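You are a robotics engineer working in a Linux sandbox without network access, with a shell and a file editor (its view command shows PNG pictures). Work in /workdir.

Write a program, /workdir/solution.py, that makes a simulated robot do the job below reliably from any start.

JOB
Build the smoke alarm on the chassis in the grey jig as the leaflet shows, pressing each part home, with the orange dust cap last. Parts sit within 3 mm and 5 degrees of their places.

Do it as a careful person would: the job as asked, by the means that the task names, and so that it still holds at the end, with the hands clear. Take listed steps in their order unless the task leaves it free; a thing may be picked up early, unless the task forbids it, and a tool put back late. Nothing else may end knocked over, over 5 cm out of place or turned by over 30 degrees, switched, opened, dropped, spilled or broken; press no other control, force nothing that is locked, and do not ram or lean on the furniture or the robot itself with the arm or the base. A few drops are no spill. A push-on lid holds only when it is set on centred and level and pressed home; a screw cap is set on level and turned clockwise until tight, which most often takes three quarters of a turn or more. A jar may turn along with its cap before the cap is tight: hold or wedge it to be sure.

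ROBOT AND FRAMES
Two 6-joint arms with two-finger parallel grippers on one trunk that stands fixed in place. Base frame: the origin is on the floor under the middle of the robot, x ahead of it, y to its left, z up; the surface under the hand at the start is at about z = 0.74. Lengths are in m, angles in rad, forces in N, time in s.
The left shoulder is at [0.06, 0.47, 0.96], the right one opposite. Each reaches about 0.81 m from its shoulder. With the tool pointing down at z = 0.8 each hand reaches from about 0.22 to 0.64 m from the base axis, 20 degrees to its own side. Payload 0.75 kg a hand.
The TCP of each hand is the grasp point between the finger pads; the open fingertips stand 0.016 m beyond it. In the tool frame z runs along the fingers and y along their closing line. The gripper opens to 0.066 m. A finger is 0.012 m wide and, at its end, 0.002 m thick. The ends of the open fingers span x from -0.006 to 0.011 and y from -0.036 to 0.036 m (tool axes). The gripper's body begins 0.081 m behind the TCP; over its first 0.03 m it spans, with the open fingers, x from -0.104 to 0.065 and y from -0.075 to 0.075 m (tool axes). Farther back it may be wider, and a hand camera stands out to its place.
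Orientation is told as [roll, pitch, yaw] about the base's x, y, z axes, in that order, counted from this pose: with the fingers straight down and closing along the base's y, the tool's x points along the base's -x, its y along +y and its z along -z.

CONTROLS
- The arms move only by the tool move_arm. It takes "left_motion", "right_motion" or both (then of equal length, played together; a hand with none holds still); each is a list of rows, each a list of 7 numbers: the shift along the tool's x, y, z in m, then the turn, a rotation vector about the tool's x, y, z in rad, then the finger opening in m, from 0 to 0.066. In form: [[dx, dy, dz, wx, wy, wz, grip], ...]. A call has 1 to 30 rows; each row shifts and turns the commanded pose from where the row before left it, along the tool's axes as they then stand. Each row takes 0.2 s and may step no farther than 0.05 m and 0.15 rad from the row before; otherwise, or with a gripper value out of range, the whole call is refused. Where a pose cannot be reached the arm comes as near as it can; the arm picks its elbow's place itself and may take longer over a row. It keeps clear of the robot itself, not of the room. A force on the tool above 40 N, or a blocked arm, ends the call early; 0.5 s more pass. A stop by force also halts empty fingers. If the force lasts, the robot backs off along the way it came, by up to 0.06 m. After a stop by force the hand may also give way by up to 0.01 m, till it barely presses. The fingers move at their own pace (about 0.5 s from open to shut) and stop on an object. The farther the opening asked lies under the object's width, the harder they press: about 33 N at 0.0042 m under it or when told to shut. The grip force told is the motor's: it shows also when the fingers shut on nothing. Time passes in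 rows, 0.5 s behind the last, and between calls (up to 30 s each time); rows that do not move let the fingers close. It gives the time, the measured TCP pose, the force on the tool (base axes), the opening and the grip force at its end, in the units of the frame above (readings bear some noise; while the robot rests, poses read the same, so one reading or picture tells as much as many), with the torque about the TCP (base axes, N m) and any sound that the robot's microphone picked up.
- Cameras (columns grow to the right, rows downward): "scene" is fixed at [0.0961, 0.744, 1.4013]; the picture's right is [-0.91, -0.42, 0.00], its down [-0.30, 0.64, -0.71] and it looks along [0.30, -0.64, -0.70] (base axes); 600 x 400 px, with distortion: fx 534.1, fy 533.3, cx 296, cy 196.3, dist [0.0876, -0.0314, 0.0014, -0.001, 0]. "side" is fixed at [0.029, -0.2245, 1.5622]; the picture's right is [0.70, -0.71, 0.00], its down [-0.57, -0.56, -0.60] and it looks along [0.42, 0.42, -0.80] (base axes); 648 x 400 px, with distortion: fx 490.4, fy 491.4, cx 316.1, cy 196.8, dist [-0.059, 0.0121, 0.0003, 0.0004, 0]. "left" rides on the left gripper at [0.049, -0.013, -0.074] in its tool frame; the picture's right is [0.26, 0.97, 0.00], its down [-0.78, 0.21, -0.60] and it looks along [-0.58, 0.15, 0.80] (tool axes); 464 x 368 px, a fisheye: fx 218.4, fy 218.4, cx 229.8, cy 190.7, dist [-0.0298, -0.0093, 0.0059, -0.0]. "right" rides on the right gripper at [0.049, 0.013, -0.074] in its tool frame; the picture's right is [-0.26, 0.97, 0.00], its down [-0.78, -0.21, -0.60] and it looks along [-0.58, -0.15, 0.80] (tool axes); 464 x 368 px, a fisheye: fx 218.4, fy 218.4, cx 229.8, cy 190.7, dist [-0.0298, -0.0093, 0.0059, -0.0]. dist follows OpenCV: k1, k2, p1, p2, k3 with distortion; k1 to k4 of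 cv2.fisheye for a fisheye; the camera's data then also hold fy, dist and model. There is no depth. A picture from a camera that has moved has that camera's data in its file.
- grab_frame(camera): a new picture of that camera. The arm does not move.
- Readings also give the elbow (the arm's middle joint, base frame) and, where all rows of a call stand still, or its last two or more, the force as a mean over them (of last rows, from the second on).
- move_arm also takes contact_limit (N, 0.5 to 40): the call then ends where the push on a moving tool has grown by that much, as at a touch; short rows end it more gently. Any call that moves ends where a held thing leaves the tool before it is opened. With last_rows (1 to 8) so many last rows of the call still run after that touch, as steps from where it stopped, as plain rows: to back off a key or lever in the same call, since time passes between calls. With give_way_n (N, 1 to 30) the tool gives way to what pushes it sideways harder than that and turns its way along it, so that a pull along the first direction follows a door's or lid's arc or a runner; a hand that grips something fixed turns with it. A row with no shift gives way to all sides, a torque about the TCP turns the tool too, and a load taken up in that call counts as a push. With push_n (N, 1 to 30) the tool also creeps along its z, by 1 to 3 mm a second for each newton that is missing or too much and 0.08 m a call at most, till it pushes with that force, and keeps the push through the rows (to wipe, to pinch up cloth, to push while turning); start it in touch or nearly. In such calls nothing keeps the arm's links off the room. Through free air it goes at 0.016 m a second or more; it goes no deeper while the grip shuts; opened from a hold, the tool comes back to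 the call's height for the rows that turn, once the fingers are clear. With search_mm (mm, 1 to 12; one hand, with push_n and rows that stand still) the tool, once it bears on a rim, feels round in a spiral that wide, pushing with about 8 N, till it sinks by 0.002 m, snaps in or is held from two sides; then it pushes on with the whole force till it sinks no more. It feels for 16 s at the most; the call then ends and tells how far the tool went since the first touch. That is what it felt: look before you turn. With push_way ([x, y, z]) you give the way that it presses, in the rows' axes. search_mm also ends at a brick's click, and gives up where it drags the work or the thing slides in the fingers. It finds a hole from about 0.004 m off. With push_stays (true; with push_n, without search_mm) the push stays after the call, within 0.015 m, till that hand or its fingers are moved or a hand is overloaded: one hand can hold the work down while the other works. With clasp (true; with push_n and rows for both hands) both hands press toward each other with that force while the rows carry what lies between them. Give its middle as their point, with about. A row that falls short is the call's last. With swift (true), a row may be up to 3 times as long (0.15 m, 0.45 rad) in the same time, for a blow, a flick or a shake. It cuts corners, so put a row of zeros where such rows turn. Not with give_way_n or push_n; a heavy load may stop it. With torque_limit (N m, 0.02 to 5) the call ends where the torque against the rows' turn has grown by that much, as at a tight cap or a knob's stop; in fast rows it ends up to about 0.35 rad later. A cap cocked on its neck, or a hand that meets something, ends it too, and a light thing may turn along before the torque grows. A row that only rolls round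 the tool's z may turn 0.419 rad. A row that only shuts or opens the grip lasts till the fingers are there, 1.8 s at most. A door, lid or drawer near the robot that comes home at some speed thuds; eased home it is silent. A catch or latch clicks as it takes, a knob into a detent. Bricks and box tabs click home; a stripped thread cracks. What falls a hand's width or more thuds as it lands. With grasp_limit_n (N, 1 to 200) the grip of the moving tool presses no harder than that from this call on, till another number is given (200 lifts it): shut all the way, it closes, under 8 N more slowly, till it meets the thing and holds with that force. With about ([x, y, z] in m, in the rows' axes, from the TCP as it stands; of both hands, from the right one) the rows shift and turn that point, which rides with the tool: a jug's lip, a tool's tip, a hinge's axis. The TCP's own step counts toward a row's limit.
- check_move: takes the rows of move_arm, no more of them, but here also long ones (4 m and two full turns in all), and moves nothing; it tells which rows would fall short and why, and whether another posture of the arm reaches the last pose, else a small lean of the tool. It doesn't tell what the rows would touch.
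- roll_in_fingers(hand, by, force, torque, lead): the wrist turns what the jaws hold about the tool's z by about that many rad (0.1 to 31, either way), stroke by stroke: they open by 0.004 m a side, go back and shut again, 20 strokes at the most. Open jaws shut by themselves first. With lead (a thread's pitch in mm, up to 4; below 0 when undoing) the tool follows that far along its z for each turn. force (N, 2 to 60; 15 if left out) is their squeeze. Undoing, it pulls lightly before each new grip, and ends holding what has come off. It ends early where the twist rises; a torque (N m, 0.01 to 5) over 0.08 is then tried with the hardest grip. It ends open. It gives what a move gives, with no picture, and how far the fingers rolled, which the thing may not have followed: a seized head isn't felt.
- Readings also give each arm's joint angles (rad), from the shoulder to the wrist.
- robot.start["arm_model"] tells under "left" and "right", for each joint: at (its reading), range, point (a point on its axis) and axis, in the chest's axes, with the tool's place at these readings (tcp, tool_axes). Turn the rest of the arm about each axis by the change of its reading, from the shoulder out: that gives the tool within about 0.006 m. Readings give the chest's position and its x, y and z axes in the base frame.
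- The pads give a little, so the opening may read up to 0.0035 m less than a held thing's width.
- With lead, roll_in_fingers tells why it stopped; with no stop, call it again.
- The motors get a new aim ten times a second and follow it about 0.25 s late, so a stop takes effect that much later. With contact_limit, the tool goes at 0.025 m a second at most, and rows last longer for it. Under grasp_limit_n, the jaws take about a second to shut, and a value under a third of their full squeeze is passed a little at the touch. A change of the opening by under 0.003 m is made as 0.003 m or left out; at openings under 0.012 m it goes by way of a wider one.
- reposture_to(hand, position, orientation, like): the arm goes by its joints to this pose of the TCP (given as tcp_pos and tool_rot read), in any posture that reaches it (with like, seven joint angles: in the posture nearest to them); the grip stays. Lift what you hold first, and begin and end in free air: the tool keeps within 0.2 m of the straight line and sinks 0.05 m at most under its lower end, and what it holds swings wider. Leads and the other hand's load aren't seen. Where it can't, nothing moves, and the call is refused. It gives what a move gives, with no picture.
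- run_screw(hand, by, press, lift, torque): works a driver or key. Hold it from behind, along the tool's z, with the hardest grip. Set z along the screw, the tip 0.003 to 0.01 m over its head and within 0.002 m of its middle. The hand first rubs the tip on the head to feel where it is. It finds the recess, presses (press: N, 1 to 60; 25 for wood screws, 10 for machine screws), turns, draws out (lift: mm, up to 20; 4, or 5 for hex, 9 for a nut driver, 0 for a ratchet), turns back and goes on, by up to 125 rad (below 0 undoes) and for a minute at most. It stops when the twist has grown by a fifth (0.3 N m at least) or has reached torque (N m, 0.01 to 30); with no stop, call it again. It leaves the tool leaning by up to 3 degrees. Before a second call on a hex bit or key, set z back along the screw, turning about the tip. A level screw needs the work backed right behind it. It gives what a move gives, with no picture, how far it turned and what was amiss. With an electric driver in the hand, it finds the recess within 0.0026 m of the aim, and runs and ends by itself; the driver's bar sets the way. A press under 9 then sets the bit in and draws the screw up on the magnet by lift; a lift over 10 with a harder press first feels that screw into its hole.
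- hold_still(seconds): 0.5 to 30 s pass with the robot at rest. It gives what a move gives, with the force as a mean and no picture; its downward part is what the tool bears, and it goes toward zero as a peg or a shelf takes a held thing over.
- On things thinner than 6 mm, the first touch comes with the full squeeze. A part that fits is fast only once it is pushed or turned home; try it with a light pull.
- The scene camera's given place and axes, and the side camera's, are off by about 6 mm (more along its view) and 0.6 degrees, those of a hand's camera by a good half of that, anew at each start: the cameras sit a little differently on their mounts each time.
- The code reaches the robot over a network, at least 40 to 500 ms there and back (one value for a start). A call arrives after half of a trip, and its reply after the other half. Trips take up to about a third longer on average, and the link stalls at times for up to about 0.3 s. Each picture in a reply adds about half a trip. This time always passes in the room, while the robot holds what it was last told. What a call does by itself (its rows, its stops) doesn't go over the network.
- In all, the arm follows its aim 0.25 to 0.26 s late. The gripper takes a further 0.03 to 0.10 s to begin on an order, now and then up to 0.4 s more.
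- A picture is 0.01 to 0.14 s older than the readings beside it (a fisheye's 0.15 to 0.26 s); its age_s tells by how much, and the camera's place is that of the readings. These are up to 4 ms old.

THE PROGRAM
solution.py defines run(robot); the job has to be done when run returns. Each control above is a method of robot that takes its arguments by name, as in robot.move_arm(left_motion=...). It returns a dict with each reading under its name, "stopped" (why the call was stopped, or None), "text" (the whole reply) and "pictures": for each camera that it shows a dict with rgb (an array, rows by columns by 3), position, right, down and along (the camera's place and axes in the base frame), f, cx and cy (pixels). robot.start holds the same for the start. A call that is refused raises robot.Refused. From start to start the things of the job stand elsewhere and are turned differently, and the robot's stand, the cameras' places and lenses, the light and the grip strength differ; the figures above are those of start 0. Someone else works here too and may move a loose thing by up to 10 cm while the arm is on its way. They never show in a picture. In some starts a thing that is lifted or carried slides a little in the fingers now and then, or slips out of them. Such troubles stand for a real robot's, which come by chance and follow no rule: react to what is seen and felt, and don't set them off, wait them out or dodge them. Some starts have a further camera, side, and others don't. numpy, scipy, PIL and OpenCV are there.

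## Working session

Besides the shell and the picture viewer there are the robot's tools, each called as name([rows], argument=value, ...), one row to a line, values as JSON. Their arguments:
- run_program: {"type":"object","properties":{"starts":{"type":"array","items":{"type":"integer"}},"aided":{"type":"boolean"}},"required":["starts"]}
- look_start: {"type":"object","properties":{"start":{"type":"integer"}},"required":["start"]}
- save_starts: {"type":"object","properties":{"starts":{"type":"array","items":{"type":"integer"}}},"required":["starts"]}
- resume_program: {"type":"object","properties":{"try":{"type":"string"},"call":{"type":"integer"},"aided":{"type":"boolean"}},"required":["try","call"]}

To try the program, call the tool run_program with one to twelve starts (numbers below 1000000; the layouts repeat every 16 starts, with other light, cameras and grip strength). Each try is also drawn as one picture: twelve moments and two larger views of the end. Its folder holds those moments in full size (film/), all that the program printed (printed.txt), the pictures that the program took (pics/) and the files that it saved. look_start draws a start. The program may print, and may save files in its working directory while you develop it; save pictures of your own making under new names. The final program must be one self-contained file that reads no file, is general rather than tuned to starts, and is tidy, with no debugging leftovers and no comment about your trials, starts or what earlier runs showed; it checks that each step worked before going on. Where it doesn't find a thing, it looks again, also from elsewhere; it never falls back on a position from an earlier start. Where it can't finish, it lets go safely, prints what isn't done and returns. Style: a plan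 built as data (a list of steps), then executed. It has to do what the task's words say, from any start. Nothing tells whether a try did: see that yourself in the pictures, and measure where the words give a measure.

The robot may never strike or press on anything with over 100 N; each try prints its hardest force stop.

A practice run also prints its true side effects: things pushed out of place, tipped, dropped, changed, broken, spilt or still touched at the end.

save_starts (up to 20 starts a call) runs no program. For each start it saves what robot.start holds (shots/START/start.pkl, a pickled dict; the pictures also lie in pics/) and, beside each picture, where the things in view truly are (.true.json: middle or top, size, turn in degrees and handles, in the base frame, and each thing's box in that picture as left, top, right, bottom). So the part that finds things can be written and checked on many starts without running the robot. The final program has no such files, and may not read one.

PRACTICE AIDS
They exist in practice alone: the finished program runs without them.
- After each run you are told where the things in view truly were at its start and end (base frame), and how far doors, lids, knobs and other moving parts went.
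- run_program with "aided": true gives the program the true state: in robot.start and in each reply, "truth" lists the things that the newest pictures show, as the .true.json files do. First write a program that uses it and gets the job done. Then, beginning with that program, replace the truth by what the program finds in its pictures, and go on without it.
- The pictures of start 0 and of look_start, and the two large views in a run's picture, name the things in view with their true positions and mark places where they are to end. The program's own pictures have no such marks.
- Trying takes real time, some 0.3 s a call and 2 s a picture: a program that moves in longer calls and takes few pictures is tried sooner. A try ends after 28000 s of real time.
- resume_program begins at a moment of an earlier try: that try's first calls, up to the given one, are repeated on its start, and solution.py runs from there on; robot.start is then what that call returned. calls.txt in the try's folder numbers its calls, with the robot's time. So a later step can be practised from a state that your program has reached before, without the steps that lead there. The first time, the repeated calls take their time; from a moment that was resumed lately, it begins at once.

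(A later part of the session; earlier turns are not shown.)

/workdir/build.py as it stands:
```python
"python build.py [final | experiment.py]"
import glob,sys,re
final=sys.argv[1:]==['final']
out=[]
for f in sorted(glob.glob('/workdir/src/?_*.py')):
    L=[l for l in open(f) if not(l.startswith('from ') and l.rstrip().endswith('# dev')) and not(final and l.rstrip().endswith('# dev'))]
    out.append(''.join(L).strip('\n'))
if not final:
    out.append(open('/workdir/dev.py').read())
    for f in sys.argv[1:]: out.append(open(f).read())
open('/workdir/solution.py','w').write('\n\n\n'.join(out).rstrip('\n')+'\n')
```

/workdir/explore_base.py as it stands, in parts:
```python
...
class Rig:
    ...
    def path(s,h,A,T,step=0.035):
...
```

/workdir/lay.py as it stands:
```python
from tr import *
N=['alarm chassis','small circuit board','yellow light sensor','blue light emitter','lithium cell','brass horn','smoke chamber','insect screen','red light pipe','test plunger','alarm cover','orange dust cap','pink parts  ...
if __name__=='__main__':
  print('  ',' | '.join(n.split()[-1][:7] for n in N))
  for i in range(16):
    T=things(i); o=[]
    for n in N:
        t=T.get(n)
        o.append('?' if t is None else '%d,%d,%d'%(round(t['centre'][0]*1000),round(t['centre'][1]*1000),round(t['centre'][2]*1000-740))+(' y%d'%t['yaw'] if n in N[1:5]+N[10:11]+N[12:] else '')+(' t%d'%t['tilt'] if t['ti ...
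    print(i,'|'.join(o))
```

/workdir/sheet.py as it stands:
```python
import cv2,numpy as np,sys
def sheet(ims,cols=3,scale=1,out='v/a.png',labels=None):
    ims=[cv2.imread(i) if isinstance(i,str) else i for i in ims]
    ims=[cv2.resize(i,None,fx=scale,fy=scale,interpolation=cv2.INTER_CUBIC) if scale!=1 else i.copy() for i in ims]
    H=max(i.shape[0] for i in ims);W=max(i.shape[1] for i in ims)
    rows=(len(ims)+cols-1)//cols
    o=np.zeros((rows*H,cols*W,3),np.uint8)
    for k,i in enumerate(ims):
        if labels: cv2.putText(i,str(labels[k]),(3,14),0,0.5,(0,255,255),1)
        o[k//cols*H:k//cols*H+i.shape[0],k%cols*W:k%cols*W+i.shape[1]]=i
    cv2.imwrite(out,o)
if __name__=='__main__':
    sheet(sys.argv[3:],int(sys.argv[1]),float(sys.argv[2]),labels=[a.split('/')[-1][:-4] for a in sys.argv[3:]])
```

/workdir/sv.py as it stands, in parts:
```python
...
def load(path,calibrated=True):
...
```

```bash
cd /workdir && cat src/g_survey.py src/h_bench.py src/i_scout.py dev.py
```

```text
from f_planner import *  # dev

# ---------------------------------------------------------------- the table from above

PITCH = 2 * MM
GRID = np.stack(np.meshgrid(*[np.arange(low + PITCH / 2, high, PITCH) for low, high in AREA.T], TABLE + 8 * MM,
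                            indexing="ij"), -1)[:, :, 0]
OVERHEAD = View({"rgb": np.zeros((160, 160, 3)), "f": 1 / PITCH, "cx": 79.5, "cy": 79.5, "position": (0, 0, TABLE + 1),
                 "right": (0, 1, 0), "down": (1, 0, 0), "along": (0, 0, -1)})


def tone(image):
    return np.log(image.astype(np.float32) + 25)


def hues(tones):
    """Tones with their common part, the brightness, played down."""
    return tones - 0.85 * tones.mean(-1, keepdims=True)


def square(side):
    return np.ones((int(side / PITCH) | 1,) * 2, np.uint8)


class Chart:
    """Pictures of the hands' cameras laid flat on the table and joined."""

    def __init__(self, views):
        self.views, self.weights = views, []
        self.bare = np.zeros(GRID.shape[:2], bool)
        total, summed = np.full(self.bare.shape, 1e-6, np.float32), np.zeros(GRID.shape, np.float32)
        for view in views:
            X = apply(inv(view.camera), GRID)
            pixels = view.lens.project(X).astype(np.float32)
            fingers = Canvas(view, (0, 0, *view.lens.size), 1).draw([(view.fingers, view.hand.fingers.pose)])
            shown = cv2.erode((view.lens.clear & (fingers.face == 0)).astype(np.uint8), disc(5), borderValue=0)
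            fade = np.minimum(cv2.distanceTransform(shown, cv2.DIST_L2, 3) / 15, 1)
            layer = cv2.remap(tone(view.rgb), pixels, None, cv2.INTER_LINEAR)
            weight = cv2.remap(fade, pixels, None, cv2.INTER_LINEAR) * (0.3 / norm(X).astype(np.float32)) ** 10
            both = np.minimum(weight, total) > 0.01
            if both.any():
                layer -= np.median(layer[both] - summed[both] / total[both, None], 0)
            summed += layer * weight[..., None]
            total += weight
            self.weights.append(weight)
            self.bare |= cv2.remap(self.plain(view, shown), pixels, None, cv2.INTER_NEAREST) > 0
        self.seen = total > 1e-3
        self.image = summed / total[..., None]
        self.image[~self.seen] = np.median(self.image[self.seen], 0)

    @staticmethod
    def plain(view, shown):
        """The wide, even stretches of a picture."""
        soft = blur(tone(view.rgb), 1.3)
        slope = norm(np.dstack([cv2.Sobel(soft, -1, 1, 0), cv2.Sobel(soft, -1, 0, 1)])) / 8
        even = (slope < 0.03) & (view.rgb.max(-1) > 50) & (view.rgb.min(-1) < 235)
        even = cv2.erode(even.astype(np.uint8), disc(3)) & shown
        _, labels, stats, _ = cv2.connectedComponentsWithStats(even, connectivity=4)
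        return cv2.dilate(even & (stats[:, cv2.CC_STAT_AREA] > 3000)[labels], disc(4))

    def views_of(self, place):
        """The views that show the place, the best first."""
        cell = tuple(np.clip(((place[:2] - AREA[0]) / PITCH).astype(int), 0, np.array(self.bare.shape) - 1))
        order = np.argsort([-weight[cell] for weight in self.weights])
        return [self.views[i] for i in order if self.weights[i][cell] > 1e-3]

    def resemblance(self, kind, poses, sigma):
        """How much each cell looks like the kind from above, pose by pose."""
        half = int(kind.radius / PITCH + 2 * sigma + 2)
        window = (80 - half, 80 - half, 80 + half, 80 + half)
        disk = cv2.circle(np.zeros((2 * half,) * 2, np.float32), (half, half), half, 1, -1)
        picture = cv2.copyMakeBorder(band(hues(self.image), sigma), half, half - 1, half, half - 1, cv2.BORDER_CONSTANT)
        energy = cv2.matchTemplate((picture * picture).sum(-1), disk, cv2.TM_CCORR)
        for pose in poses:
            canvas = Canvas(OVERHEAD, window, 2).draw([(kind.solids, inv(OVERHEAD.camera) @ pose)])
            cover = canvas.cover()
            outline = cv2.convexHull(cv2.findNonZero((cover > 0.2).astype(np.uint8)))
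            lit = (1 - cover) * (1 - 0.35 * blur(cv2.fillConvexPoly(0 * cover, outline, 1), 2))
            match = 0
            for ground in (WOOD, PINK) if kind.radius < 0.04 else (WOOD,):
                model = canvas.image(canvas.dyed(ground)) + lit[..., None] * np.float32(ground)
                model = band(hues(tone(model)), sigma) * disk[..., None]
                both = 2 * cv2.matchTemplate(picture, model, cv2.TM_CCORR) / (energy + (model * model).sum())
                match = np.maximum(match, both)
            yield match * self.seen

    def candidates(self, kind, odds, count):
        """The places that look most like the kind, weighted by the odds, with their scores."""
        sigma = max(0.9, kind.radius / PITCH / 14)
        best = odds * functools.reduce(np.maximum, self.resemblance(kind, kind.ways_to_rest(step=60), sigma))
        places = []
        for _ in range(count):
            cell = np.unravel_index(best.argmax(), best.shape)
            places.append((float(best[cell]), GRID[cell]))
            best = best * (norm(GRID - GRID[cell]) > max(kind.radius, 0.016))
        return places

    def fixture(self, kind, odds):
        """The score and pose of a wide, flat thing that looks nearly the same from both ends."""
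        yaws, scores = np.arange(0, 180, 10) * DEG, []
        for sigma in (kind.radius / PITCH / 14, 1.0):
            maps = odds * np.array(list(self.resemblance(kind, [kind.resting(STANDING, yaw) for yaw in yaws], sigma)))
            index, *cell = np.unravel_index(maps.argmax(), maps.shape)
            yaw, place = yaws[index], GRID[tuple(cell)]
            yaws = yaw + np.add.outer((0, 180), np.arange(-7, 8)).ravel() * DEG
            odds = norm(GRID - place) < 0.02
            scores.append(maps.max())
        return scores[0], kind.resting(STANDING, yaw, place)


def footprints(things, margin):
    covered = Relief(bare_table(), things).fine[::2, ::2] > TABLE
    return cv2.dilate(covered.astype(np.uint8), disc(margin / PITCH)) > 0


def unknown_heights(explained):
    """Unknown things are taken as 6 cm high and, if they are wide, as rising away from the robot like the leaflet."""
    on_table = np.logical_or.accumulate(explained & (GRID[..., 0] > 0.2))
    unknown = cv2.morphologyEx((on_table & ~explained).astype(np.uint8), cv2.MORPH_OPEN, square(0.03))
    wide = cv2.dilate(cv2.morphologyEx(unknown, cv2.MORPH_OPEN, square(0.15)), square(0.008))
    height = np.maximum(0.06 * unknown, np.minimum(1.4 * PITCH * np.cumsum(wide, 0) * wide, 0.27))
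    return TABLE + np.kron(height, np.ones((2, 2))).astype(np.float32)
from g_survey import *  # dev

# ---------------------------------------------------------------- the bench, and moving over it


class Bench:
    """What stands where, and the ways of the hands between it all."""

    def __init__(self, robot, kinds):
        self.belief = Belief()
        self.hands = [Hand(robot, self.belief, side) for side in SIDE]
        self.things = {kind: Thing(self.belief, kind) for kind in (CHASSIS, HOLDER, REST, *kinds)}
        self.base, self.fixtures = self.things[CHASSIS], [self.things[HOLDER], self.things[REST]]
        self.parts = [self.things[kind] for kind in kinds]
        for fixture in self.fixtures:
            fixture.solids = fixture.solids[1:]
        self.ground = bare_table() + 0.07
        self.open_table = self.explained = None
        self.parked = set()

    def standing(self):
        return [thing for thing in self.things.values() if thing.pose is not None and not thing.holder]

    def near(self, point, distance=0.06):
        """The things that may show beside the point in a picture."""
        return ([thing for thing in self.standing() if norm(thing.middle - point) < distance + thing.kind.radius]
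                + [hand.held for hand in self.hands if hand.held])

    def relief(self, without=None):
        return Relief(self.ground, [thing for thing in self.standing() if thing is not without])

    def explain(self, things):
        """Strikes the things off the map of what is unknown."""
        self.explained = self.explained | footprints(things, 0.014)
        self.ground = unknown_heights(self.explained)

    def clear_along(self, hand, path, relief, margin):
        poses = np.array([hand.pose(q) for q in path])
        cloud = finger_cloud(hand.gap)
        if hand.held:
            cloud = np.vstack([cloud, apply(hand.in_hand(), hand.held.kind.points)])
        return min(relief.clearance(poses, cloud, margin).min(), relief.clearance(poses, BODY_CLOUD, 20).min())

    def travel(self, hand, goal):
        """Goes up as far as the way needs, across, and down to the goal."""
        for other in self.hands:
            if other is not hand:
                self.park(other)
        self.parked.discard(hand)
        relief, start = self.relief(), hand.pose()
        for height in np.arange(min(start[2, 3], goal[2, 3]), TABLE + 0.25, 0.01):
            first, second = (raised(T, max(height - T[2, 3], 0)) for T in (start, goal))
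            begin = hand.solve(first)[0]
            if self.clear_along(hand, [begin] + hand.line(begin, second, 0.012), relief, 15) > 0.016:
                break
        way = [first] * int(first[2, 3] > start[2, 3] + MM) + [second] * int(second[2, 3] > goal[2, 3] + MM)
        hand.go(*way, goal, still=2)

    def park(self, hand):
        if hand not in self.parked:
            start = hand.pose()
            rest = frame(rz(SIDE[hand.side] * 0.3) @ DOWN, (0.33, -SIDE[hand.side] * 0.40, 0.96))
            hand.go(raised(start, max(TABLE + 0.11 - start[2, 3], 0.002)), rest, still=0)
            self.parked.add(hand)

    def viewpoint(self, hands, point, distance, unlike=()):
        """The best hand and pose to see the point from, along none of the given lines of sight."""
        spin, lean = np.meshgrid(np.arange(0, 360, 15) * DEG, np.arange(-45, 46, 7.5) * DEG)
        R = (rz(spin) @ ry(lean) @ DOWN).reshape(-1, 3, 3)
        poses = frame(R, point - R @ [0.004 + 0.25 * distance, 0, distance])
        relief, options = self.relief(), []
        room = np.minimum(relief.clearance(poses, finger_cloud(OPEN), 15), relief.clearance(poses, BODY_CLOUD, 25))
        for hand in hands:
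            sight = point - (poses @ inv(hand.fingers.pose))[:, :3, 3]
            sight /= norm(sight)[:, None]
            cost = hand.strain(poses) + (np.arccos(-sight[:, 2]) / (35 * DEG)) ** 2 + 0.5 * (lean.ravel() / 0.5) ** 2
            cost += 0.4 * norm(hand.solve(poses)[0] - hand.joints) + (hand in self.parked)
            cost[room < 0.014] = np.inf
            for line in unlike:
                cost += 6 * np.maximum(1 - np.arccos(np.clip(sight @ line, -1, 1)) / (40 * DEG), 0)
            options.append((cost.min(), hand, poses[cost.argmin()]))
        cost, hand, pose = min(options, key=lambda option: option[0])
        if np.isfinite(cost):
            return hand, pose
        if distance > 0.3:
            raise Setback("there is no room to look")
        return self.viewpoint(hands, point, distance + 0.025, unlike)

    def look_at(self, point, distance, hands=None, unlike=()):
        hand, pose = self.viewpoint(hands or self.hands, point, distance, unlike)
        hand.grip = OPEN
        self.travel(hand, pose)
        return hand.look()
from h_bench import *  # dev

# ---------------------------------------------------------------- finding things

SWEEP = [(0.32, 0.36), (0.56, 0.36), (0.56, 0.12), (0.32, 0.12), (0.32, -0.34), (0.56, -0.34), (0.56, -0.11), (0.32, -0.11)]


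class Scout(Bench):
    def sweep(self, points, distance):
        """Pictures from above the points, each taken by the hand of its side."""
        views = []
        for x, y in points:
            with contextlib.suppress(Setback):
                views.append(self.look_at(np.array([x, y, TABLE]), distance, [self.hands[int(y < 0)]]))
        if not views:
            raise Setback("the hands could not look about")
        return views

    def survey(self):
        """Measures the fingers and the arms' errors, and finds everything on the table."""
        for hand in self.hands:
            self.park(hand)
            for opening in (0.02, 0.04, OPEN):
                hand.set_grip(opening)
                hand.look().observe(hand.fingers, least=0.3)
        views = self.sweep(SWEEP, 0.2)
        chart = Chart(views)
        self.ground = unknown_heights(chart.bare)
        self.explained = chart.bare
        if not any(self.find_chassis(place) for _, place in chart.candidates(CHASSIS, self.ground[::2, ::2] < TABLE + 0.1, 3)):
            raise Setback("the chassis was not found")
        for hand in sorted(self.hands, key=lambda hand: hand in self.parked):
            self.calibrate(hand)
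        trace_survey(self, views)  # dev
        self.take_stock(Chart(views))

    def find_chassis(self, place):
        self.base.pose = None
        view = self.look_at(place, 0.16)
        fit = view.recognise(self.base, place, [], 0.05)
        if fit.score > 0.55:
            view.adopt(self.base, fit)
            self.base.rest_on([TABLE], np.inf)
            self.explain([self.base])
        return fit.score > 0.55

    def calibrate(self, hand):
        """Views of the chassis from several sides tell how far the arm is from its readings."""
        lines, good = [], 0
        for distance in (0.15, 0.11, 0.08, 0.11, 0.13, 0.09):
            view = self.look_at(self.base.middle, distance, [hand], lines)
            lines.append(view.sight(self.base.middle))
            good += view.observe(self.base, least=0.55)
            if good == 4:
                return
        raise Setback(f"the {hand.side} hand's camera did not make out the chassis")

    def odds(self):
        """Where a part may lie: about the chassis, and not on what stands tall."""
        far = np.maximum(norm(GRID - self.base.middle) - 0.35, 0)
        return np.exp(-(far / 0.15) ** 2) * (self.ground[::2, ::2] < TABLE + 0.065) * (GRID[..., 0] > 0.19)

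    def support(self, kind, place):
        """The height of what a part of that kind would lie on."""
        under = [thing for thing in self.standing() if thing.fitted or thing not in self.parts]
        offsets = np.random.default_rng(0).normal(0, 0.45 * kind.radius, (200, 2))
        return np.percentile(Relief(bare_table(), under).height(place[:2] + offsets, 0), 60)

    def take_stock(self, chart):
        """Gives each thing the place on the chart that fits it best, the large ones first."""
        self.open_table = self.explained = chart.bare
        self.explain([self.base])
        odds = self.odds()
        for fixture in self.fixtures:
            score, pose = chart.fixture(fixture.kind, odds * ~footprints(self.standing(), 0))
            trace("fixture", fixture.name, score, pose[:2, 3] / MM, np.arctan2(pose[1, 0], pose[0, 0]) / DEG)  # dev
            if score > (0.35 if fixture.kind is HOLDER else 0.48):
                fixture.put(pose, spread(2 * MM, 1))
        for least in (0.3, 0.1):
            for part in sorted((part for part in self.parts if part.pose is None), key=lambda part: -part.kind.radius):
                taken = footprints([thing for thing in self.standing() if thing not in self.fixtures], 0.004)
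                found = [(score * fit.score, view, fit)
                         for score, place in chart.candidates(part.kind, odds * ~taken, 3)
                         for view in chart.views_of(place)[:2]
                         for fit in [view.recognise(part, place, self.near(place), 0.012, self.support(part.kind, place))]]
                score, view, fit = max(found, key=lambda option: option[0], default=(0, None, None))
                if score > least:
                    view.adopt(part, fit)
                    part.rest_on([self.support(part.kind, part.middle)], np.inf)
                    trace("stock", part.name, score, part.middle / MM)  # dev
        self.explain(self.standing())

    def examine(self, part, place):
        """Takes the part's pose about a place, from two sides; tells whether it is there."""
        kind, distance = part.kind, 0.035 + 0.8 * part.kind.radius
        view = self.look_at(place, distance + 0.015)
        others = [thing for thing in self.near(place) if thing.identified or thing not in self.parts
                  or norm(thing.middle - place) > 0.012]
        self.observe_alarm(view, place)
        support = self.support(kind, place)
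        fit = view.recognise(part, place, others, 0.025, support)
        if part.identified and part.pose is not None:
            followed = view.match(part, others)
            fit = followed if followed.score > fit.score - 0.05 else fit
        if fit.score < 0.45:
            return False
        place = apply(view.camera @ fit.pose, kind.middle)
        for rival in self.parts:
            if not (part.identified or rival.identified or rival is part) and abs(np.log(rival.kind.radius / kind.radius)) < 0.16:
                rival_fit = view.recognise(rival, place, others, 0.003, support)
                if rival_fit.score > fit.score + 0.02:
                    part.pose = None if rival.pose is None else kind.resting(kind.rests[0], 0, rival.middle)
                    view.adopt(rival, rival_fit)
                    trace("RIVAL", part.name, fit.score, rival.name, rival_fit.score)  # dev
                    return False
        view.adopt(part, fit)
        view = self.look_at(part.middle, distance, [view.hand], [view.sight(part.middle)])
        self.observe_alarm(view, part.middle)
        if not view.observe(part, others):
            return False
        if support < TABLE + 0.016:
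            part.rest_on([TABLE, TABLE + 6 * MM])
        part.identified = True
        self.explain([part])
        trace_truth(self, part)  # dev
        return True

    def observe_alarm(self, view, place):
        """Refines the poses of the chassis and of the large parts on it, if the picture is of that place."""
        if norm(place - self.base.middle) < 0.07:
            covered = self.things[COVER].fitted
            for thing in (self.base, self.things[COVER if covered else BOARD]):
                if thing is self.base or thing.fitted:
                    view.observe(thing, self.near(self.base.middle, 0.03), least=0.4)

    def find(self, part):
        """Looks for the part where it was, then round that place, then all over the table."""
        last = self.base.middle if part.pose is None else part.middle
        if any(part.pose is not None and self.examine(part, part.middle) for _ in range(2)):
            return
        part.pose = None
        around = last[:2] + 0.06 * np.array([(-1, 0), (0.5, 0.87), (0.5, -0.87)])
        for points, distance in ((around, 0.16), (SWEEP, 0.2), (np.add(SWEEP, (0.04, -0.06)), 0.15)):
            chart = Chart(self.sweep(points, distance))
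            others = [thing for thing in self.standing() if thing not in self.fixtures]
            odds = self.odds() * (1 - 0.4 * footprints(others, 0.004))
            for score, place in chart.candidates(part.kind, odds, 3):
                trace("search", part.name, score, place / MM)  # dev
                if score > 0.3 and self.examine(part, place):
                    return
                part.pose = None
        raise Setback(f"the {part.name} was not found")
import pickle, time, os
class _T:
    f=None; n=0; t=0; views=[]; moves=[]; shots=[]; c0=time.process_time(); save=True
def _fmt(a):
    if isinstance(a,(float,np.floating)): return ('%.2f'%a).rstrip('0').rstrip('.')
    if isinstance(a,np.ndarray) and a.ndim==0: return _fmt(float(a))
    if isinstance(a,(list,tuple,np.ndarray)): return '['+' '.join(_fmt(x) for x in a)+']'
    return str(a)
def trace(*a):
    if _T.f is None: _T.f=open('trace.txt','w')
    print('%d|%.0f|%.0f'%(_T.n,_T.t,time.process_time()-_T.c0),*map(_fmt,a),file=_T.f,flush=True)
def trace_view(view):
    _T.n+=1; view.n=_T.n
def trace_fit(view,thing,matcher,fit,expected,pixels):
    d=step_to(fit.pose,expected,apply(expected,thing.kind.middle)); R=view.camera[:3,:3]
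    trace('  fit',view.n,thing.name,'held' if thing.holder else '','px',pixels,'e',fit.edges,'c',fit.colour,'d',(R@d[:3]/MM).round(1),(R@d[3:]/DEG).round(1))
    if _T.save and hasattr(matcher,'adapted'):
        P=100*matcher.paint(matcher.drawn(fit.pose),2,0.2)**(1/GAMMA)
        os.makedirs('fits',exist_ok=True)
        cv2.imwrite('fits/%03d_%s.jpg'%(view.n,thing.name.split()[-1]),np.clip(np.hstack([matcher.real,P])[:,:,::-1]*1.25,0,255).astype(np.uint8),[1,92])
def trace_move(hand,before,path,command,heading,stopped,free):
    d=step_to(hand.pose(),hand.pose(path[-1]),hand.pose()[:3,3])
    _T.moves.append(dict(side=hand.side,before=before,goal=path[-1],c0=command[0],c1=command[-1],heading=heading,after=hand.joints,n=len(path),stopped=stopped,free=free,force=hand.force,held=hand.held and hand.held.name))
    trace('    mv',hand.side[0],len(path),((hand.pose()[:3,3]-TABLE*UP)/MM).round(1),'err',(d[:3]/MM).round(1),(d[3:]/DEG).round(1),'F',hand.force)
def trace_reply(reply):
    _T.t=reply['time_s']; e=extra(reply)
    if e: trace('REPLY',e[:300])
def extra(reply):
    return ' / '.join(l for l in reply['text'].split('\n') if l and not l.startswith(('time_s','left_','right_','chest','left joints','right joints','truth','stops so far')))
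def trace_end():
    pickle.dump(_T.moves,open('moves.pkl','wb'))
```

```bash
cd /workdir && python build.py x0.py && python -c "import solution" && python lay.py | head -80; cat tg.sh pv.py
```

```text
   chassis | board | sensor | emitter | cell | horn | chamber | screen | pipe | plunger | cover | cap | holder | rest
0 520,140,18|339,327,21 y-125 t21|617,16,4 y-122 t90|640,128,4 y-4 t90|413,134,8 y162|352,65,7|319,134,13|487,-67,15|418,-73,21|561,250,16|559,332,24 y-91|451,286,10|448,-42,7 y-90|316,306,7 y-94
1 470,90,18|349,-43,22 y-154 t5|414,-142,4 y-172 t90|274,-4,6 y-14 t90|572,-53,8 y172|353,148,7|473,-13,19|451,-83,15|363,-105,21|358,116,16|501,235,24 y-119|349,227,10|392,-72,7 y-87|275,220,7 y-90
2 470,-10,18|348,13,7 y161|601,69,4 y-77 t90|403,-221,9 y-12 t141|585,-72,8 y-30|595,-145,7|272,-161,19|321,-105,15|351,-184,21|600,-211,16|454,165,24 y-171|345,149,10|382,-154,7 y-93|275,120,7 y-90
3 520,140,18|596,382,7 y-22|500,1,10 y12 t90|300,-70,4 y-42 t90|374,-92,11 y136 t121|635,151,7|445,-41,19|377,-3,15|410,-46,21|616,-84,16|464,299,24 y81|326,162,10|440,-15,7 y-90|325,270,7 y-90
4 520,-60,18|343,7,15 y-76 t11|409,-127,4 y142 t90|309,-100,4 y30 t90|543,-232,14 y-13|553,59,7|604,150,13|611,-170,9|410,-246,21|395,201,16|505,164,24 y-89|442,51,10|440,-215,7 y-90|329,68,7 y-86
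5 ?|282,258,21 y-109|374,186,4 y36 t90|561,27,4 y20 t90|350,61,8 y-17|326,-8,13|277,-109,19|444,-149,9|360,-96,21|391,-67,22|475,271,24 y28|288,119,10|390,-65,7 y-90|282,257,7 y-109
6 470,90,18|324,24,11 y-12 t6|457,-40,10 y164 t90|550,-8,4 y28 t90|471,1,15 y0 t2|359,107,7|435,-155,13|546,-111,9|360,-96,21|494,-108,22|423,304,24 y-82|373,182,10|390,-65,7 y-90|275,220,7 y-90
7 470,90,18|292,177,18 y157 t15|510,-18,4 y96 t90|281,54,4 y106 t90|289,-74,14 y-77|567,133,7|360,-115,19|343,82,9|303,-106,21|473,-89,16|520,260,24 y-66|384,333,10|332,-75,7 y-90|261,206,7 y-53
8 520,-60,18|307,-42,7 y-97|299,-206,4 y99 t90|387,-35,4 y148 t90|380,-313,8 y89 t91|326,-136,8 t91|414,22,13|632,-163,9|422,-230,21|397,-93,16|577,119,24 y178|395,96,10|455,-202,7 y-96|325,70,7 y-90
9 520,-60,18|346,-25,7 y162|429,-307,4 y-55 t90|372,-126,4 y142 t90|685,-217,8 y77|329,-190,13|288,-134,13|358,-296,12 t9|410,-246,21|426,66,16|522,134,24 y64|338,190,10|440,-215,7 y-90|325,70,7 y-90
10 520,40,18|326,193,18 y18 t15|286,-89,4 y133 t90|269,-176,4 y14 t90|546,-58,14 y121|618,75,7|312,53,13|408,67,9|410,-146,21|375,-159,22|590,214,24 y-89|436,227,10|440,-115,7 y-90|291,184,7 y-102
11 470,90,18|361,302,7 y97|236,113,4 y38 t90|337,198,4 y124 t90|373,123,8 y-81|564,156,7|581,40,13|496,-142,13 t13|390,-99,21|320,118,16|547,242,24 y-86|306,56,10|421,-68,7 y-91|275,220,7 y-90
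12 520,140,18|313,281,21 y-80|372,93,4 y174 t90|294,-3,4 y-126 t90|297,139,8 y21|517,54,10 t37|489,252,13|562,-88,13 t11|417,-49,21|416,384,16|544,360,24 y10|407,230,10|447,-18,7 y-90|313,280,7 y-80
13 520,140,18|342,131,7 y173|419,124,4 y-101 t90|419,302,4 y-99 t90|281,-40,8 y41|434,-104,7|603,-74,13|411,15,15|410,-46,21|436,225,16|528,314,24 y147|364,375,10|440,-15,7 y-90|325,270,7 y-90
14 520,40,18|281,216,20 y96 t17|324,-15,4 y-64 t90|383,76,4 y-34 t90|380,-109,14 y-65 t119|532,-154,13|604,-153,13|391,13,9|407,-155,21|414,-182,22|563,219,24 y-10|380,208,10|434,-122,7 y-85|289,180,7 y-98
15 470,90,18|374,331,7 y87|547,-86,10 y93 t90|530,-57,10 y-64 t90|566,106,8 y-3|258,49,7|558,53,13|326,34,9|406,-105,21|357,141,16|503,245,24 y-52|381,216,10|437,-75,7 y-91|275,220,7 y-90
#!/bin/bash
# tg.sh run_start pattern [width]
grep -E "$2" runs/$1/trace.txt | cut -c1-${3:-170}
"pv.py run n n n : the program's pictures by their trace number"
import sys,glob,cv2
from sheet import sheet
F=[f for f in sorted(glob.glob(f'runs/{sys.argv[1]}/pics/*.png'),key=lambda f:int(f.split('/')[-1].split('_')[0])) if not f.split('/')[-1].startswith('000') and ('left' in f or 'right' in f)]
N=[int(a) for a in sys.argv[2:]]
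sheet([cv2.convertScaleAbs(cv2.imread(F[n-1]),alpha=1.3) for n in N],3,1,labels=N)
```

run_program(starts=[17,19], aided=true)

```text
start 17: the program ran to its end; ended at 740 s after 421 calls; force stops 0; side effects: none; picture: runs/013_start17/film.png
truly, at the start (base frame, m): insect screen middle [0.451, -0.083, 0.755], turned -74.0 degrees; test plunger middle [0.358, 0.116, 0.756], turned 150.0 degrees; red light pipe middle [0.363, -0.104, 0.761], turned 93.0 degrees; small circuit board middle [0.349, -0.043, 0.762], turned -154.0 degrees; blue light emitter middle [0.274, -0.004, 0.746], turned -14.0 degrees; yellow light sensor middle [0.414, -0.142, 0.744], turned -172.0 degrees; lithium cell middle [0.572, -0.053, 0.748], turned 172.0 degrees; brass horn middle [0.353, 0.148, 0.747], turned -163.0 degrees; smoke chamber middle [0.473, -0.013, 0.759], turned -103.0 degrees; alarm cover middle [0.501, 0.235, 0.764], turned -118.0 degrees; orange dust cap middle [0.349, 0.227, 0.75], turned 94.0 degrees; pink parts holder middle [0.392, -0.072, 0.747], turned -87.0 degrees; pink board rest middle [0.275, 0.22, 0.747], turned -90.0 degrees; alarm chassis middle [0.47, 0.09, 0.758], turned -90.0 degrees; standby battery middle [0.525, -0.42, 0.771], turned -88.0 degrees; main circuit board middle [0.415, -0.465, 0.769], turned -90.0 degrees
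truly, at the end (base frame, m): insect screen middle [0.451, -0.081, 0.755], turned -74.0 degrees; test plunger middle [0.358, 0.116, 0.756], turned 150.0 degrees; red light pipe middle [0.364, -0.103, 0.761], turned 93.0 degrees; small circuit board middle [0.47, 0.091, 0.767], turned -90.0 degrees; blue light emitter middle [0.404, 0.323, 0.748], turned 68.0 degrees; yellow light sensor middle [0.463, 0.09, 0.77], turned 91.0 degrees; lithium cell middle [0.572, -0.053, 0.748], turned 172.0 degrees; brass horn middle [0.353, 0.148, 0.747], turned -163.0 degrees; smoke chamber middle [0.473, -0.011, 0.759], turned -102.0 degrees; alarm cover middle [0.501, 0.235, 0.764], turned -118.0 degrees; orange dust cap middle [0.349, 0.227, 0.75], turned 94.0 degrees; main circuit board middle [0.415, -0.465, 0.769], turned -90.0 degrees; red tape gun middle [0.423, 0.462, 0.769], turned 5.0 degrees; dark board rest middle [0.415, -0.465, 0.747], turned -90.0 degrees; standby battery middle [0.525, -0.42, 0.771], turned -88.0 degrees; pink board rest middle [0.275, 0.22, 0.747], turned -90.0 degrees
truly, parts that move: brown shipping carton right bottom flap turns from 90 (shut) to 0 (open) degrees: -0 at the start, -0 to -0 on the way, -0 at the end
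Stopped, because the blue emitter has turned in the fingers. Not fitted: blue emitter, cell, horn, smoke chamber, insect screen, light pipe, test plunger, cover, dust cap

start 19: the program ran to its end; ended at 660 s after 384 calls; force stops 1, the hardest at 48 N; side effects: none; picture: runs/013_start19/film.png
truly, at the start (base frame, m): insect screen middle [0.377, -0.003, 0.755], turned 108.0 degrees; test plunger middle [0.616, -0.084, 0.756], turned 58.0 degrees; red light pipe middle [0.41, -0.046, 0.761], turned 90.0 degrees; small circuit board middle [0.596, 0.382, 0.747], turned -22.0 degrees; blue light emitter middle [0.3, -0.07, 0.744], turned -42.0 degrees; yellow light sensor middle [0.5, 0.001, 0.75], turned 12.0 degrees; lithium cell middle [0.374, -0.092, 0.751], turned 136.0 degrees; brass horn middle [0.635, 0.151, 0.747], turned -180.0 degrees; smoke chamber middle [0.445, -0.041, 0.759], turned 83.0 degrees; alarm cover middle [0.464, 0.299, 0.764], turned 81.0 degrees; orange dust cap middle [0.326, 0.162, 0.75], turned -92.0 degrees; pink parts holder middle [0.44, -0.015, 0.747], turned -90.0 degrees; pink board rest middle [0.325, 0.27, 0.747], turned -90.0 degrees; alarm chassis middle [0.52, 0.14, 0.758], turned -90.0 degrees; main circuit board middle [0.465, -0.415, 0.769], turned -90.0 degrees; standby battery middle [0.575, -0.37, 0.771], turned -88.0 degrees
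truly, at the end (base frame, m): insect screen middle [0.377, -0.003, 0.755], turned 108.0 degrees; test plunger middle [0.616, -0.084, 0.756], turned 58.0 degrees; red light pipe middle [0.41, -0.046, 0.761], turned 90.0 degrees; small circuit board middle [0.52, 0.14, 0.767], turned -90.0 degrees; blue light emitter middle [0.601, 0.029, 0.744], turned 110.0 degrees; yellow light sensor middle [0.514, 0.14, 0.77], turned 90.0 degrees; lithium cell middle [0.374, -0.092, 0.751], turned 135.0 degrees; brass horn middle [0.635, 0.151, 0.747], turned -180.0 degrees; smoke chamber middle [0.445, -0.041, 0.759], turned 83.0 degrees; alarm cover middle [0.464, 0.299, 0.764], turned 81.0 degrees; orange dust cap middle [0.326, 0.162, 0.75], turned -92.0 degrees; main circuit board middle [0.465, -0.415, 0.769], turned -90.0 degrees; pink board rest middle [0.325, 0.27, 0.747], turned -90.0 degrees; dark board rest middle [0.465, -0.415, 0.747], turned -90.0 degrees; red tape gun middle [0.474, 0.512, 0.769], turned 5.0 degrees; standby battery middle [0.575, -0.37, 0.771], turned -88.0 degrees
truly, parts that move: brown shipping carton right bottom flap turns from 90 (shut) to 0 (open) degrees: -0 at the start, -0 to -0 on the way, -0 at the end
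Stopped, because the blue emitter cannot go in as it is held. Not fitted: blue emitter, cell, horn, smoke chamber, insect screen, light pipe, test plunger, cover, dust cap
```

```bash
cd /workdir && ./tg.sh 013_start17 'plan|gripped|SLID|fitting cost|OFFSET|DESCEND|press|tip at|TRUTH|DONE|SETBACK|REPLY|RIVAL|search' 150 | head -120
```

```text
25|141|48 TRUTH circuit board [349 -43 22] -154 5 est-truth [0.6 -0.91 2.04] z axis [-0.09 0.02 1]
25|141|48 plan circuit board left cost 1.8 0.32 via False
28|160|49 gripped 38.3 hand in part [-30.97 -0.83 5.62] [-0.33 -1.09 -0.13] lean 4.8
30|162|49 fitting cost 1.48 lean 1.37
31|167|50 OFFSET [0.84 -0.21 30.86] 0.4 False
32|170|50 OFFSET [-0.37 0.5 15.79] 0.28 False
33|171|50 OFFSET [-1.16 3.42 9.09] 0.79 False
34|173|51 OFFSET [-1.24 1.85 9.49] 0.52 False
35|175|51 OFFSET [-0.38 0.31 10.07] 0.14 False
36|177|52 OFFSET [-0.44 0.07 10.44] 0.1 False
37|178|52 OFFSET [-0.22 -0.34 10.76] 0.04 False
38|180|52 OFFSET [-0.11 -0.55 11.12] 0.1 False
38|180|52 DESCEND [0 0]
39|182|53 OFFSET [0.6 -1.21 5.58] 0.31 False
39|187|53 press 4 [-1 0.8 5.5]
40|188|53 OFFSET [0.4 0.01 1.67] 0.34 False
42|201|55 TRUTH circuit board [471 90 29] -90 0 est-truth [-0.83 0.3 1.61] z axis [0.01 -0.01 1]
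43|214|55 press 14 [-2.9 3 15.4]
43|215|55 tip at [1.86 -2.3 -2.06] False
43|218|55 REPLY heard: snap
43|218|55 press 22 [-4.3 3.4 20.8]
43|219|55 tip at [2.6 -3.22 -2.76] True
43|220|55 DONE circuit board [True False]
43|220|55 TRUTH circuit board [470 90 27] -90 0 est-truth [0.06 0.65 0.75] z axis [0 -0 1]
45|236|58 TRUTH yellow sensor [414 -142 4] -172 90 est-truth [-2.93 -0.13 0.01] z axis [-0.14 0.99 -0]
45|236|60 plan yellow sensor right cost 24.93 1.74 via [329 21 744.05]
48|261|60 gripped 11 hand in part [2.17 -0.23 9.4] [-2.15 -0.36 -1.84] lean 15.17
50|263|61 in hand SLID 2.77 [-0.06 0.05 -2.84] [0.98 -0 -0.22] 10.8
53|283|62 TRUTH yellow sensor [331 25 4] -45 90 est-truth [1.13 1 0.07] z axis [-0.71 -0.71 -0]
53|283|64 plan yellow sensor left cost 15.39 2.73 via [269 141 748]
56|306|65 gripped 11 hand in part [0.75 -1.4 9.87] [0.44 -0.62 -0.6] lean 37.54
59|316|65 in hand SLID 1.61 [0.86 0.49 -0.07] [-0.79 -0 -0.62] 10.8
61|333|66 TRUTH yellow sensor [275 140 8] -180 0 est-truth [-0.42 -0.87 -0.03] z axis [-0 -0 1]
61|333|66 plan yellow sensor left cost 0.12 0.05 via False
64|344|66 gripped 6.8 hand in part [-0.54 -0.19 7.91] [0.54 0.2 0.09] lean 0.25
66|346|66 fitting cost 0.07 lean 0.45
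67|351|67 OFFSET [0.3 2.72 23.09] 0.35 False
68|354|67 OFFSET [-1.71 1.04 8.01] 0.43 False
69|355|68 OFFSET [-1.93 1.01 5.29] 0.47 False
70|357|68 OFFSET [-0.6 1.26 4] 0.35 False
71|359|69 OFFSET [3.05 -2.6 8.72] 0.7 False
72|361|69 OFFSET [0.36 -1.36 8.43] 0.3 False
73|363|70 OFFSET [-0.08 0.99 5.18] 0.33 False
74|365|70 OFFSET [-0.13 1.11 4.48] 0.44 False
74|365|70 DESCEND [0 0]
75|367|71 OFFSET [-0.83 -0.16 1.24] 0.5 False
75|372|71 press 10 [-2 3.7 13.2]
75|375|71 REPLY heard: snap
75|375|71 press 22 [-1.9 3.4 21.6]
76|377|71 OFFSET [0.53 -1.39 -2.27] 0.9 True
76|380|71 DONE yellow sensor [True False]
76|380|71 TRUTH yellow sensor [463 90 30] 91 0 est-truth [-0.13 0.5 0.97] z axis [-0 0 1]
78|388|73 TRUTH blue emitter [274 -4 6] -14 90 est-truth [-2.47 -0.61 -0.03] z axis [0.99 -0.17 0]
78|388|74 plan blue emitter left cost 25.16 1.79 via [269 141 746]
81|401|75 gripped 14.7 hand in part [0.15 -0.71 7.08] [0.92 -0.07 -0.16] lean 8.4
86|422|76 TRUTH blue emitter [274 146 6] -67 90 est-truth [0.17 -0.9 -0.02] z axis [0.39 -0.92 -0]
86|422|77 plan blue emitter left cost 15.61 2.07 via [269 141 748]
89|438|78 gripped 6.8 hand in part [-0.4 4.91 9.61] [4.27 2.51 -1.58] lean 37.91
92|447|78 in hand SLID 2.01 [-0.7 -0.29 -0.54] [-0.79 -0.03 -0.62] 6.8
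94|463|79 TRUTH blue emitter [274 137 8] 92 0 est-truth [-0.11 0.59 -0.02] z axis [0 0 1]
94|463|79 plan blue emitter left cost 1.51 0.05 via False
97|477|79 gripped 11 hand in part [0.09 -0.7 7.4] [-0.1 0.08 0.1] lean 0.09
99|479|79 fitting cost 1.45 lean 0.36
100|483|80 OFFSET [-1.37 1.37 32.33] 0.53 False
101|485|80 OFFSET [2.01 1.32 22.24] 1.01 False
102|488|81 SETBACK the blue emitter has turned in the fingers
105|510|82 TRUTH blue emitter [403 323 8] 68 0 est-truth [-0.04 1.04 -0.01] z axis [-0 0 1]
105|510|82 plan blue emitter left cost 1.46 0 via False
108|524|82 gripped 10.8 hand in part [0.8 -1.67 7.4] [1.12 0.4 0.1] lean 0.17
110|526|83 fitting cost 1.46 lean 0.31
111|530|83 OFFSET [-0.5 0.7 30.88] 0.62 False
112|533|83 OFFSET [0.54 0.07 21.79] 0.24 False
113|536|84 SETBACK the blue emitter has turned in the fingers
116|558|86 TRUTH blue emitter [405 324 8] 69 0 est-truth [0.47 0.69 -0.01] z axis [-0 0 1]
116|558|86 plan blue emitter left cost 1.46 0 via False
119|571|86 gripped 10.8 hand in part [0.39 -1.71 7.86] [0.99 0.03 -0.36] lean 0.43
121|573|86 fitting cost 1.46 lean 0.23
122|578|87 OFFSET [0.86 3.88 30.29] 0.33 False
123|580|87 OFFSET [-0.08 -2.18 22.78] 0.46 False
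124|583|87 SETBACK the blue emitter has turned in the fingers
127|605|89 TRUTH blue emitter [405 323 8] 68 0 est-truth [-0.01 0.83 -0.01] z axis [-0 0 1]
127|605|89 plan blue emitter left cost 1.46 0 via False
130|618|89 gripped 10.8 hand in part [0.78 -1.76 6.47] [1.19 0.35 1.03] lean 0.29
132|620|89 fitting cost 1.46 lean 0.3
133|624|89 OFFSET [-0.47 3.29 32.92] 0.42 False
134|626|90 OFFSET [-0.84 0.41 17.31] 0.38 False
135|629|90 SETBACK the blue emitter has turned in the fingers
138|650|91 TRUTH blue emitter [404 322 8] 68 0 est-truth [0.22 1.32 -0.01] z axis [-0 0 1]
138|650|91 plan blue emitter left cost 1.46 0 via False
141|664|92 gripped 10.8 hand in part [0.51 -0.33 7.78] [-0.24 0.66 -0.28] lean 0.34
143|666|92 fitting cost 1.46 lean 0.18
144|670|92 in hand SLID 1.71 [-0.72 -0.35 -2.26] [0.01 0 -1] 10.8
144|670|92 OFFSET [1.31 2.08 31.91] 0.76 False
145|673|92 OFFSET [-0.05 -1.52 20.92] 0.58 False
146|675|93 SETBACK the blue emitter has turned in the fingers
149|697|94 TRUTH blue emitter [405 324 8] 68 0 est-truth [0.93 0.51 -0.01] z axis [-0 0 1]
149|697|94 plan blue emitter left cost 1.46 0 via False
152|711|95 gripped 10.8 hand in part [1.16 -0.87 7.58] [0.5 1.04 -0.08] lean 0.33
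154|713|95 fitting cost 1.46 lean 0.25
155|717|95 OFFSET [0.61 2.01 30.48] 0.72 False
156|720|96 OFFSET [-0.34 -1.47 22.93] 0.35 False
157|723|96 SETBACK the blue emitter has turned in the fingers
```

```bash
cd /workdir && sed -n '/^99|/,/^103|/p' runs/013_start17/trace.txt | cut -c1-170 | head -40; python pv.py 013_start17 99 100 101 102 73 75
```

```text
99|479|79   fit 99 blue emitter held px 2.71 e 0.97 c 0.91 d [0.1 -0.2 -0.1] [2.5 -1 1.4]
99|479|79 in hand  0.74 [-0.5 -0.42 -2.59] [0 -0 -1] 10.8
99|479|79 fitting cost 1.45 lean 0.36
99|483|79     mv l 13 [468.8 88.3 63.8] err [-1.7 0.1 -0.7] [-0.3 0.2 0.3] F [-8 6.6 0.8]
100|483|79   fit 100 chassis  px 2.65 e 0.86 c 0.84 d [-0.2 -0.2 0.1] [0.4 -0.1 0.1]
100|483|80   fit 100 circuit board  px 0.84 e 0.77 c 0.97 d [-0.6 -0.8 2.4] [0.9 0.2 0.5]
100|483|80   fit 100 blue emitter held px 2.65 e 0.91 c 0.89 d [-1.4 -1 2.7] [3.4 -0.5 -3]
100|483|80 in hand  1.35 [-0.5 -0.42 -2.59] [0 -0 -1] 10.8
100|483|80 OFFSET [-1.37 1.37 32.33] 0.53 False
100|485|80     mv l 5 [472.7 88.8 52.7] err [2 0.7 1.2] [0 -0.4 -0.2] F [0.2 0.1 2.3]
101|485|80   fit 101 chassis  px 1.82 e 0.87 c 0.84 d [0.4 0.2 -0.5] [0.1 0 0.1]
101|485|80   fit 101 circuit board  px 0.77 e 0.72 c 0.96 d [-0.3 -0.6 1.4] [0.8 -0.1 0.5]
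101|485|80   fit 101 blue emitter held px 2.65 e 0.88 c 0.84 d [-0.4 -0.5 0.5] [0.1 0.9 -1.4]
101|485|80 in hand  0.82 [-0.5 -0.42 -2.59] [0 -0 -1] 10.8
101|485|80 OFFSET [2.01 1.32 22.24] 1.01 False
101|488|80     mv l 6 [470.8 88.8 37.6] err [-0.1 0.8 -0.3] [0.4 0.2 -0.2] F [-1.9 2.3 2.3]
102|488|80   fit 102 chassis  px 1.84 e 0.85 c 0.83 d [0.3 0.2 -0.6] [0.1 -0.1 0.1]
102|488|81   fit 102 circuit board  px 0.77 e 0.73 c 0.96 d [-0.2 -0.5 0.6] [0.4 -0.5 0.3]
102|488|81   fit 102 blue emitter held px 2.65 e 0.95 c 0.02 d [-3.5 -1.6 1.6] [2.1 7.3 4.1]
102|488|81   fit 102 blue emitter held px 7.73 e 0.91 c 0.15 d [-6.1 -2.8 9.4] [7.8 1.5 3.1]
102|488|81 SETBACK the blue emitter has turned in the fingers
102|492|81     mv l 6 [469.6 88 68.9] err [-1 -0.7 -1.1] [-0.2 0.2 0.1] F [2.2 -0.9 -3.2]
102|496|81     mv l 15 [401.1 322.1 27.6] err [1.1 0.3 0.2] [-0.1 -0.1 0.1] F [-1.4 1.7 1.3]
103|496|81   fit 103 blue emitter held px 2.65 e 0.96 c 0.93 d [0.3 -0.2 -0.7] [2 -1.1 0.7]
```

View /workdir/v/a.png

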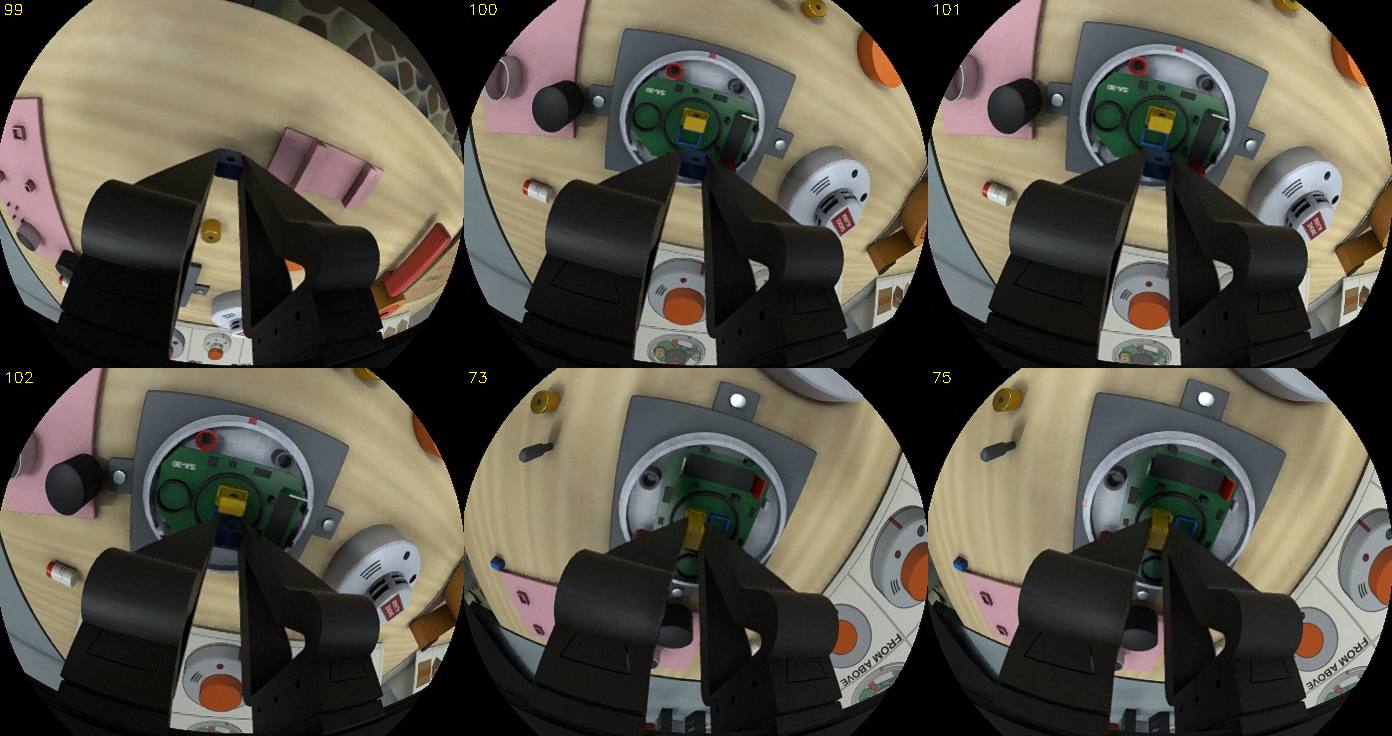

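```bash
cd /workdir; ls v | head -50; cat ex4.py | head -40; python - <<'E'
import json
d=json.load(open('shots/0/pics/000_scene.true.json')) if __import__('os').path.exists('shots/0/pics/000_scene.true.json') else None
print(d and [ (t.get('name'),{k:v for k,v in t.items() if k not in('name',)}) for t in (d if isinstance(d,list) else d['things']) if 'emit' in t['name'] or 'sensor' in t['name'] or 'leaf' in t['name']])
E
```

```text
a.png
b.png
board.png
chassis.png
cover.png
m0.png
m1.png
m2.png
m3.png
def run(robot):
    np.set_printoptions(precision=1,suppress=True,linewidth=170)
    g=Rig(robot)
    home={h:radial(h,[0.27,-SIDE[h]*0.3,1.0],0,0) for h in SIDE}
    for h in SIDE: g.go(h,home[h])
    g.pic('scene'); c=np.array(g.truth['alarm chassis']['centre'])
    h=min(SIDE,key=lambda k:np.linalg.norm(c-shoulder(k)))
    def J(v): o=np.zeros(7); o[JOINTS]=np.array(v)*1e-3; return o
    def err(r,q): return (ik(h,rpose(r,h))-q)[JOINTS]*1000
    for tilt,roll in ((20,0),(40,150)):
        P=radial(h,c+[0,0,0.06],tilt,roll); g.go(h,up(P,.05),P); q=ik(h,P); say('POSE',tilt,roll,q.round(2),reach(h,P))
        for s in (1,-1,1,-1):
            v=J(s*np.array([30,-30,30,40,-40,40]))
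            r=g.play(h,[fk(h,q+v*u) for u in (.5,1,1,.6,.3,0)]); e=err(r,q)
            tau=jac(h,q).T@np.r_[r[h+'_ft_force'],r[h+'_wrist_torque']]
            g.pic(h,'alarm chassis'); r=g.play(h,[P]); say('lag',s,e,'tau*10',tau*10,'later',err(r,q))
        b=np.array([7,-14,16,12,-14,10])
        for name,amps,rep in (('A',[1.6,1.3,1.1,.95,.8,.65,.5,.3],1),('B',[1.6,1.3,1.1,.95,.8,.65,.5,.3],2),('C',[3,2.6,2.3,2,1.8,1.6,1.4,1.2,1,.8,.6],1),('D',[2,1.8,1.6,1.4,1.2,1.1,1,.9,.8,.7,.6,.5,.4],2)):
            for s in (1,-1,1,-1):
                v=J(s*np.array([30,-30,30,40,-40,40]))
                g.play(h,[fk(h,q+v*u) for u in (.5,1,1,.6,.3,0)])
                r=g.play(h,[fk(h,q+J(b*a*(-1)**k)) for k,a in enumerate(amps) for _ in range(rep)]+[P])
                say('degauss',name,s,err(r,q),(rpose(r,h)-P)[:3,3]*1000,r['time_s'])
    for k in SIDE:
        g.go(k,up(g.cmd[k],.04),home[k])
    for k in SIDE:
        P=radial(k,[0.36,-SIDE[k]*0.12,0.86],0,SIDE[k]*60); g.go(k,P)
        for w in (0.066,0.05,0.035,0.02,0.008,0.0,0.066):
            g.grip[k]=w; r=g.play(k,[P]*3); g.pic(k,'fingers'); say(k,w,r[k+'_finger_gap'],r[k+'_finger_force'],r['time_s'])
        g.go(k,home[k])
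    g.save()
[('blue light emitter', {'centre': [0.64, 0.128, 0.744], 'size': [0.012, 0.008, 0.016], 'yaw': -4.0, 'tilt': 90, 'foot_top_z': [0.74, 0.748], 'box': [169, 154, 179, 163]}), ('yellow light sensor', {'centre': [0.617, 0.016, 0.744], 'size': [0.012, 0.008, 0.016], 'yaw': -122.0, 'tilt': 90, 'foot_top_z': [0.74, 0.748], 'box': [211, 125, 220, 133]}), ('alarm leaflet', {'centre': [0.771, 0.139, 0.873], 'size': [0.42, 0.193, 0.265], 'yaw': -89.0, 'tilt': 0, 'foot_top_z': [0.74, 1.005], 'box': [-21, -12, 204, 232]})]
```

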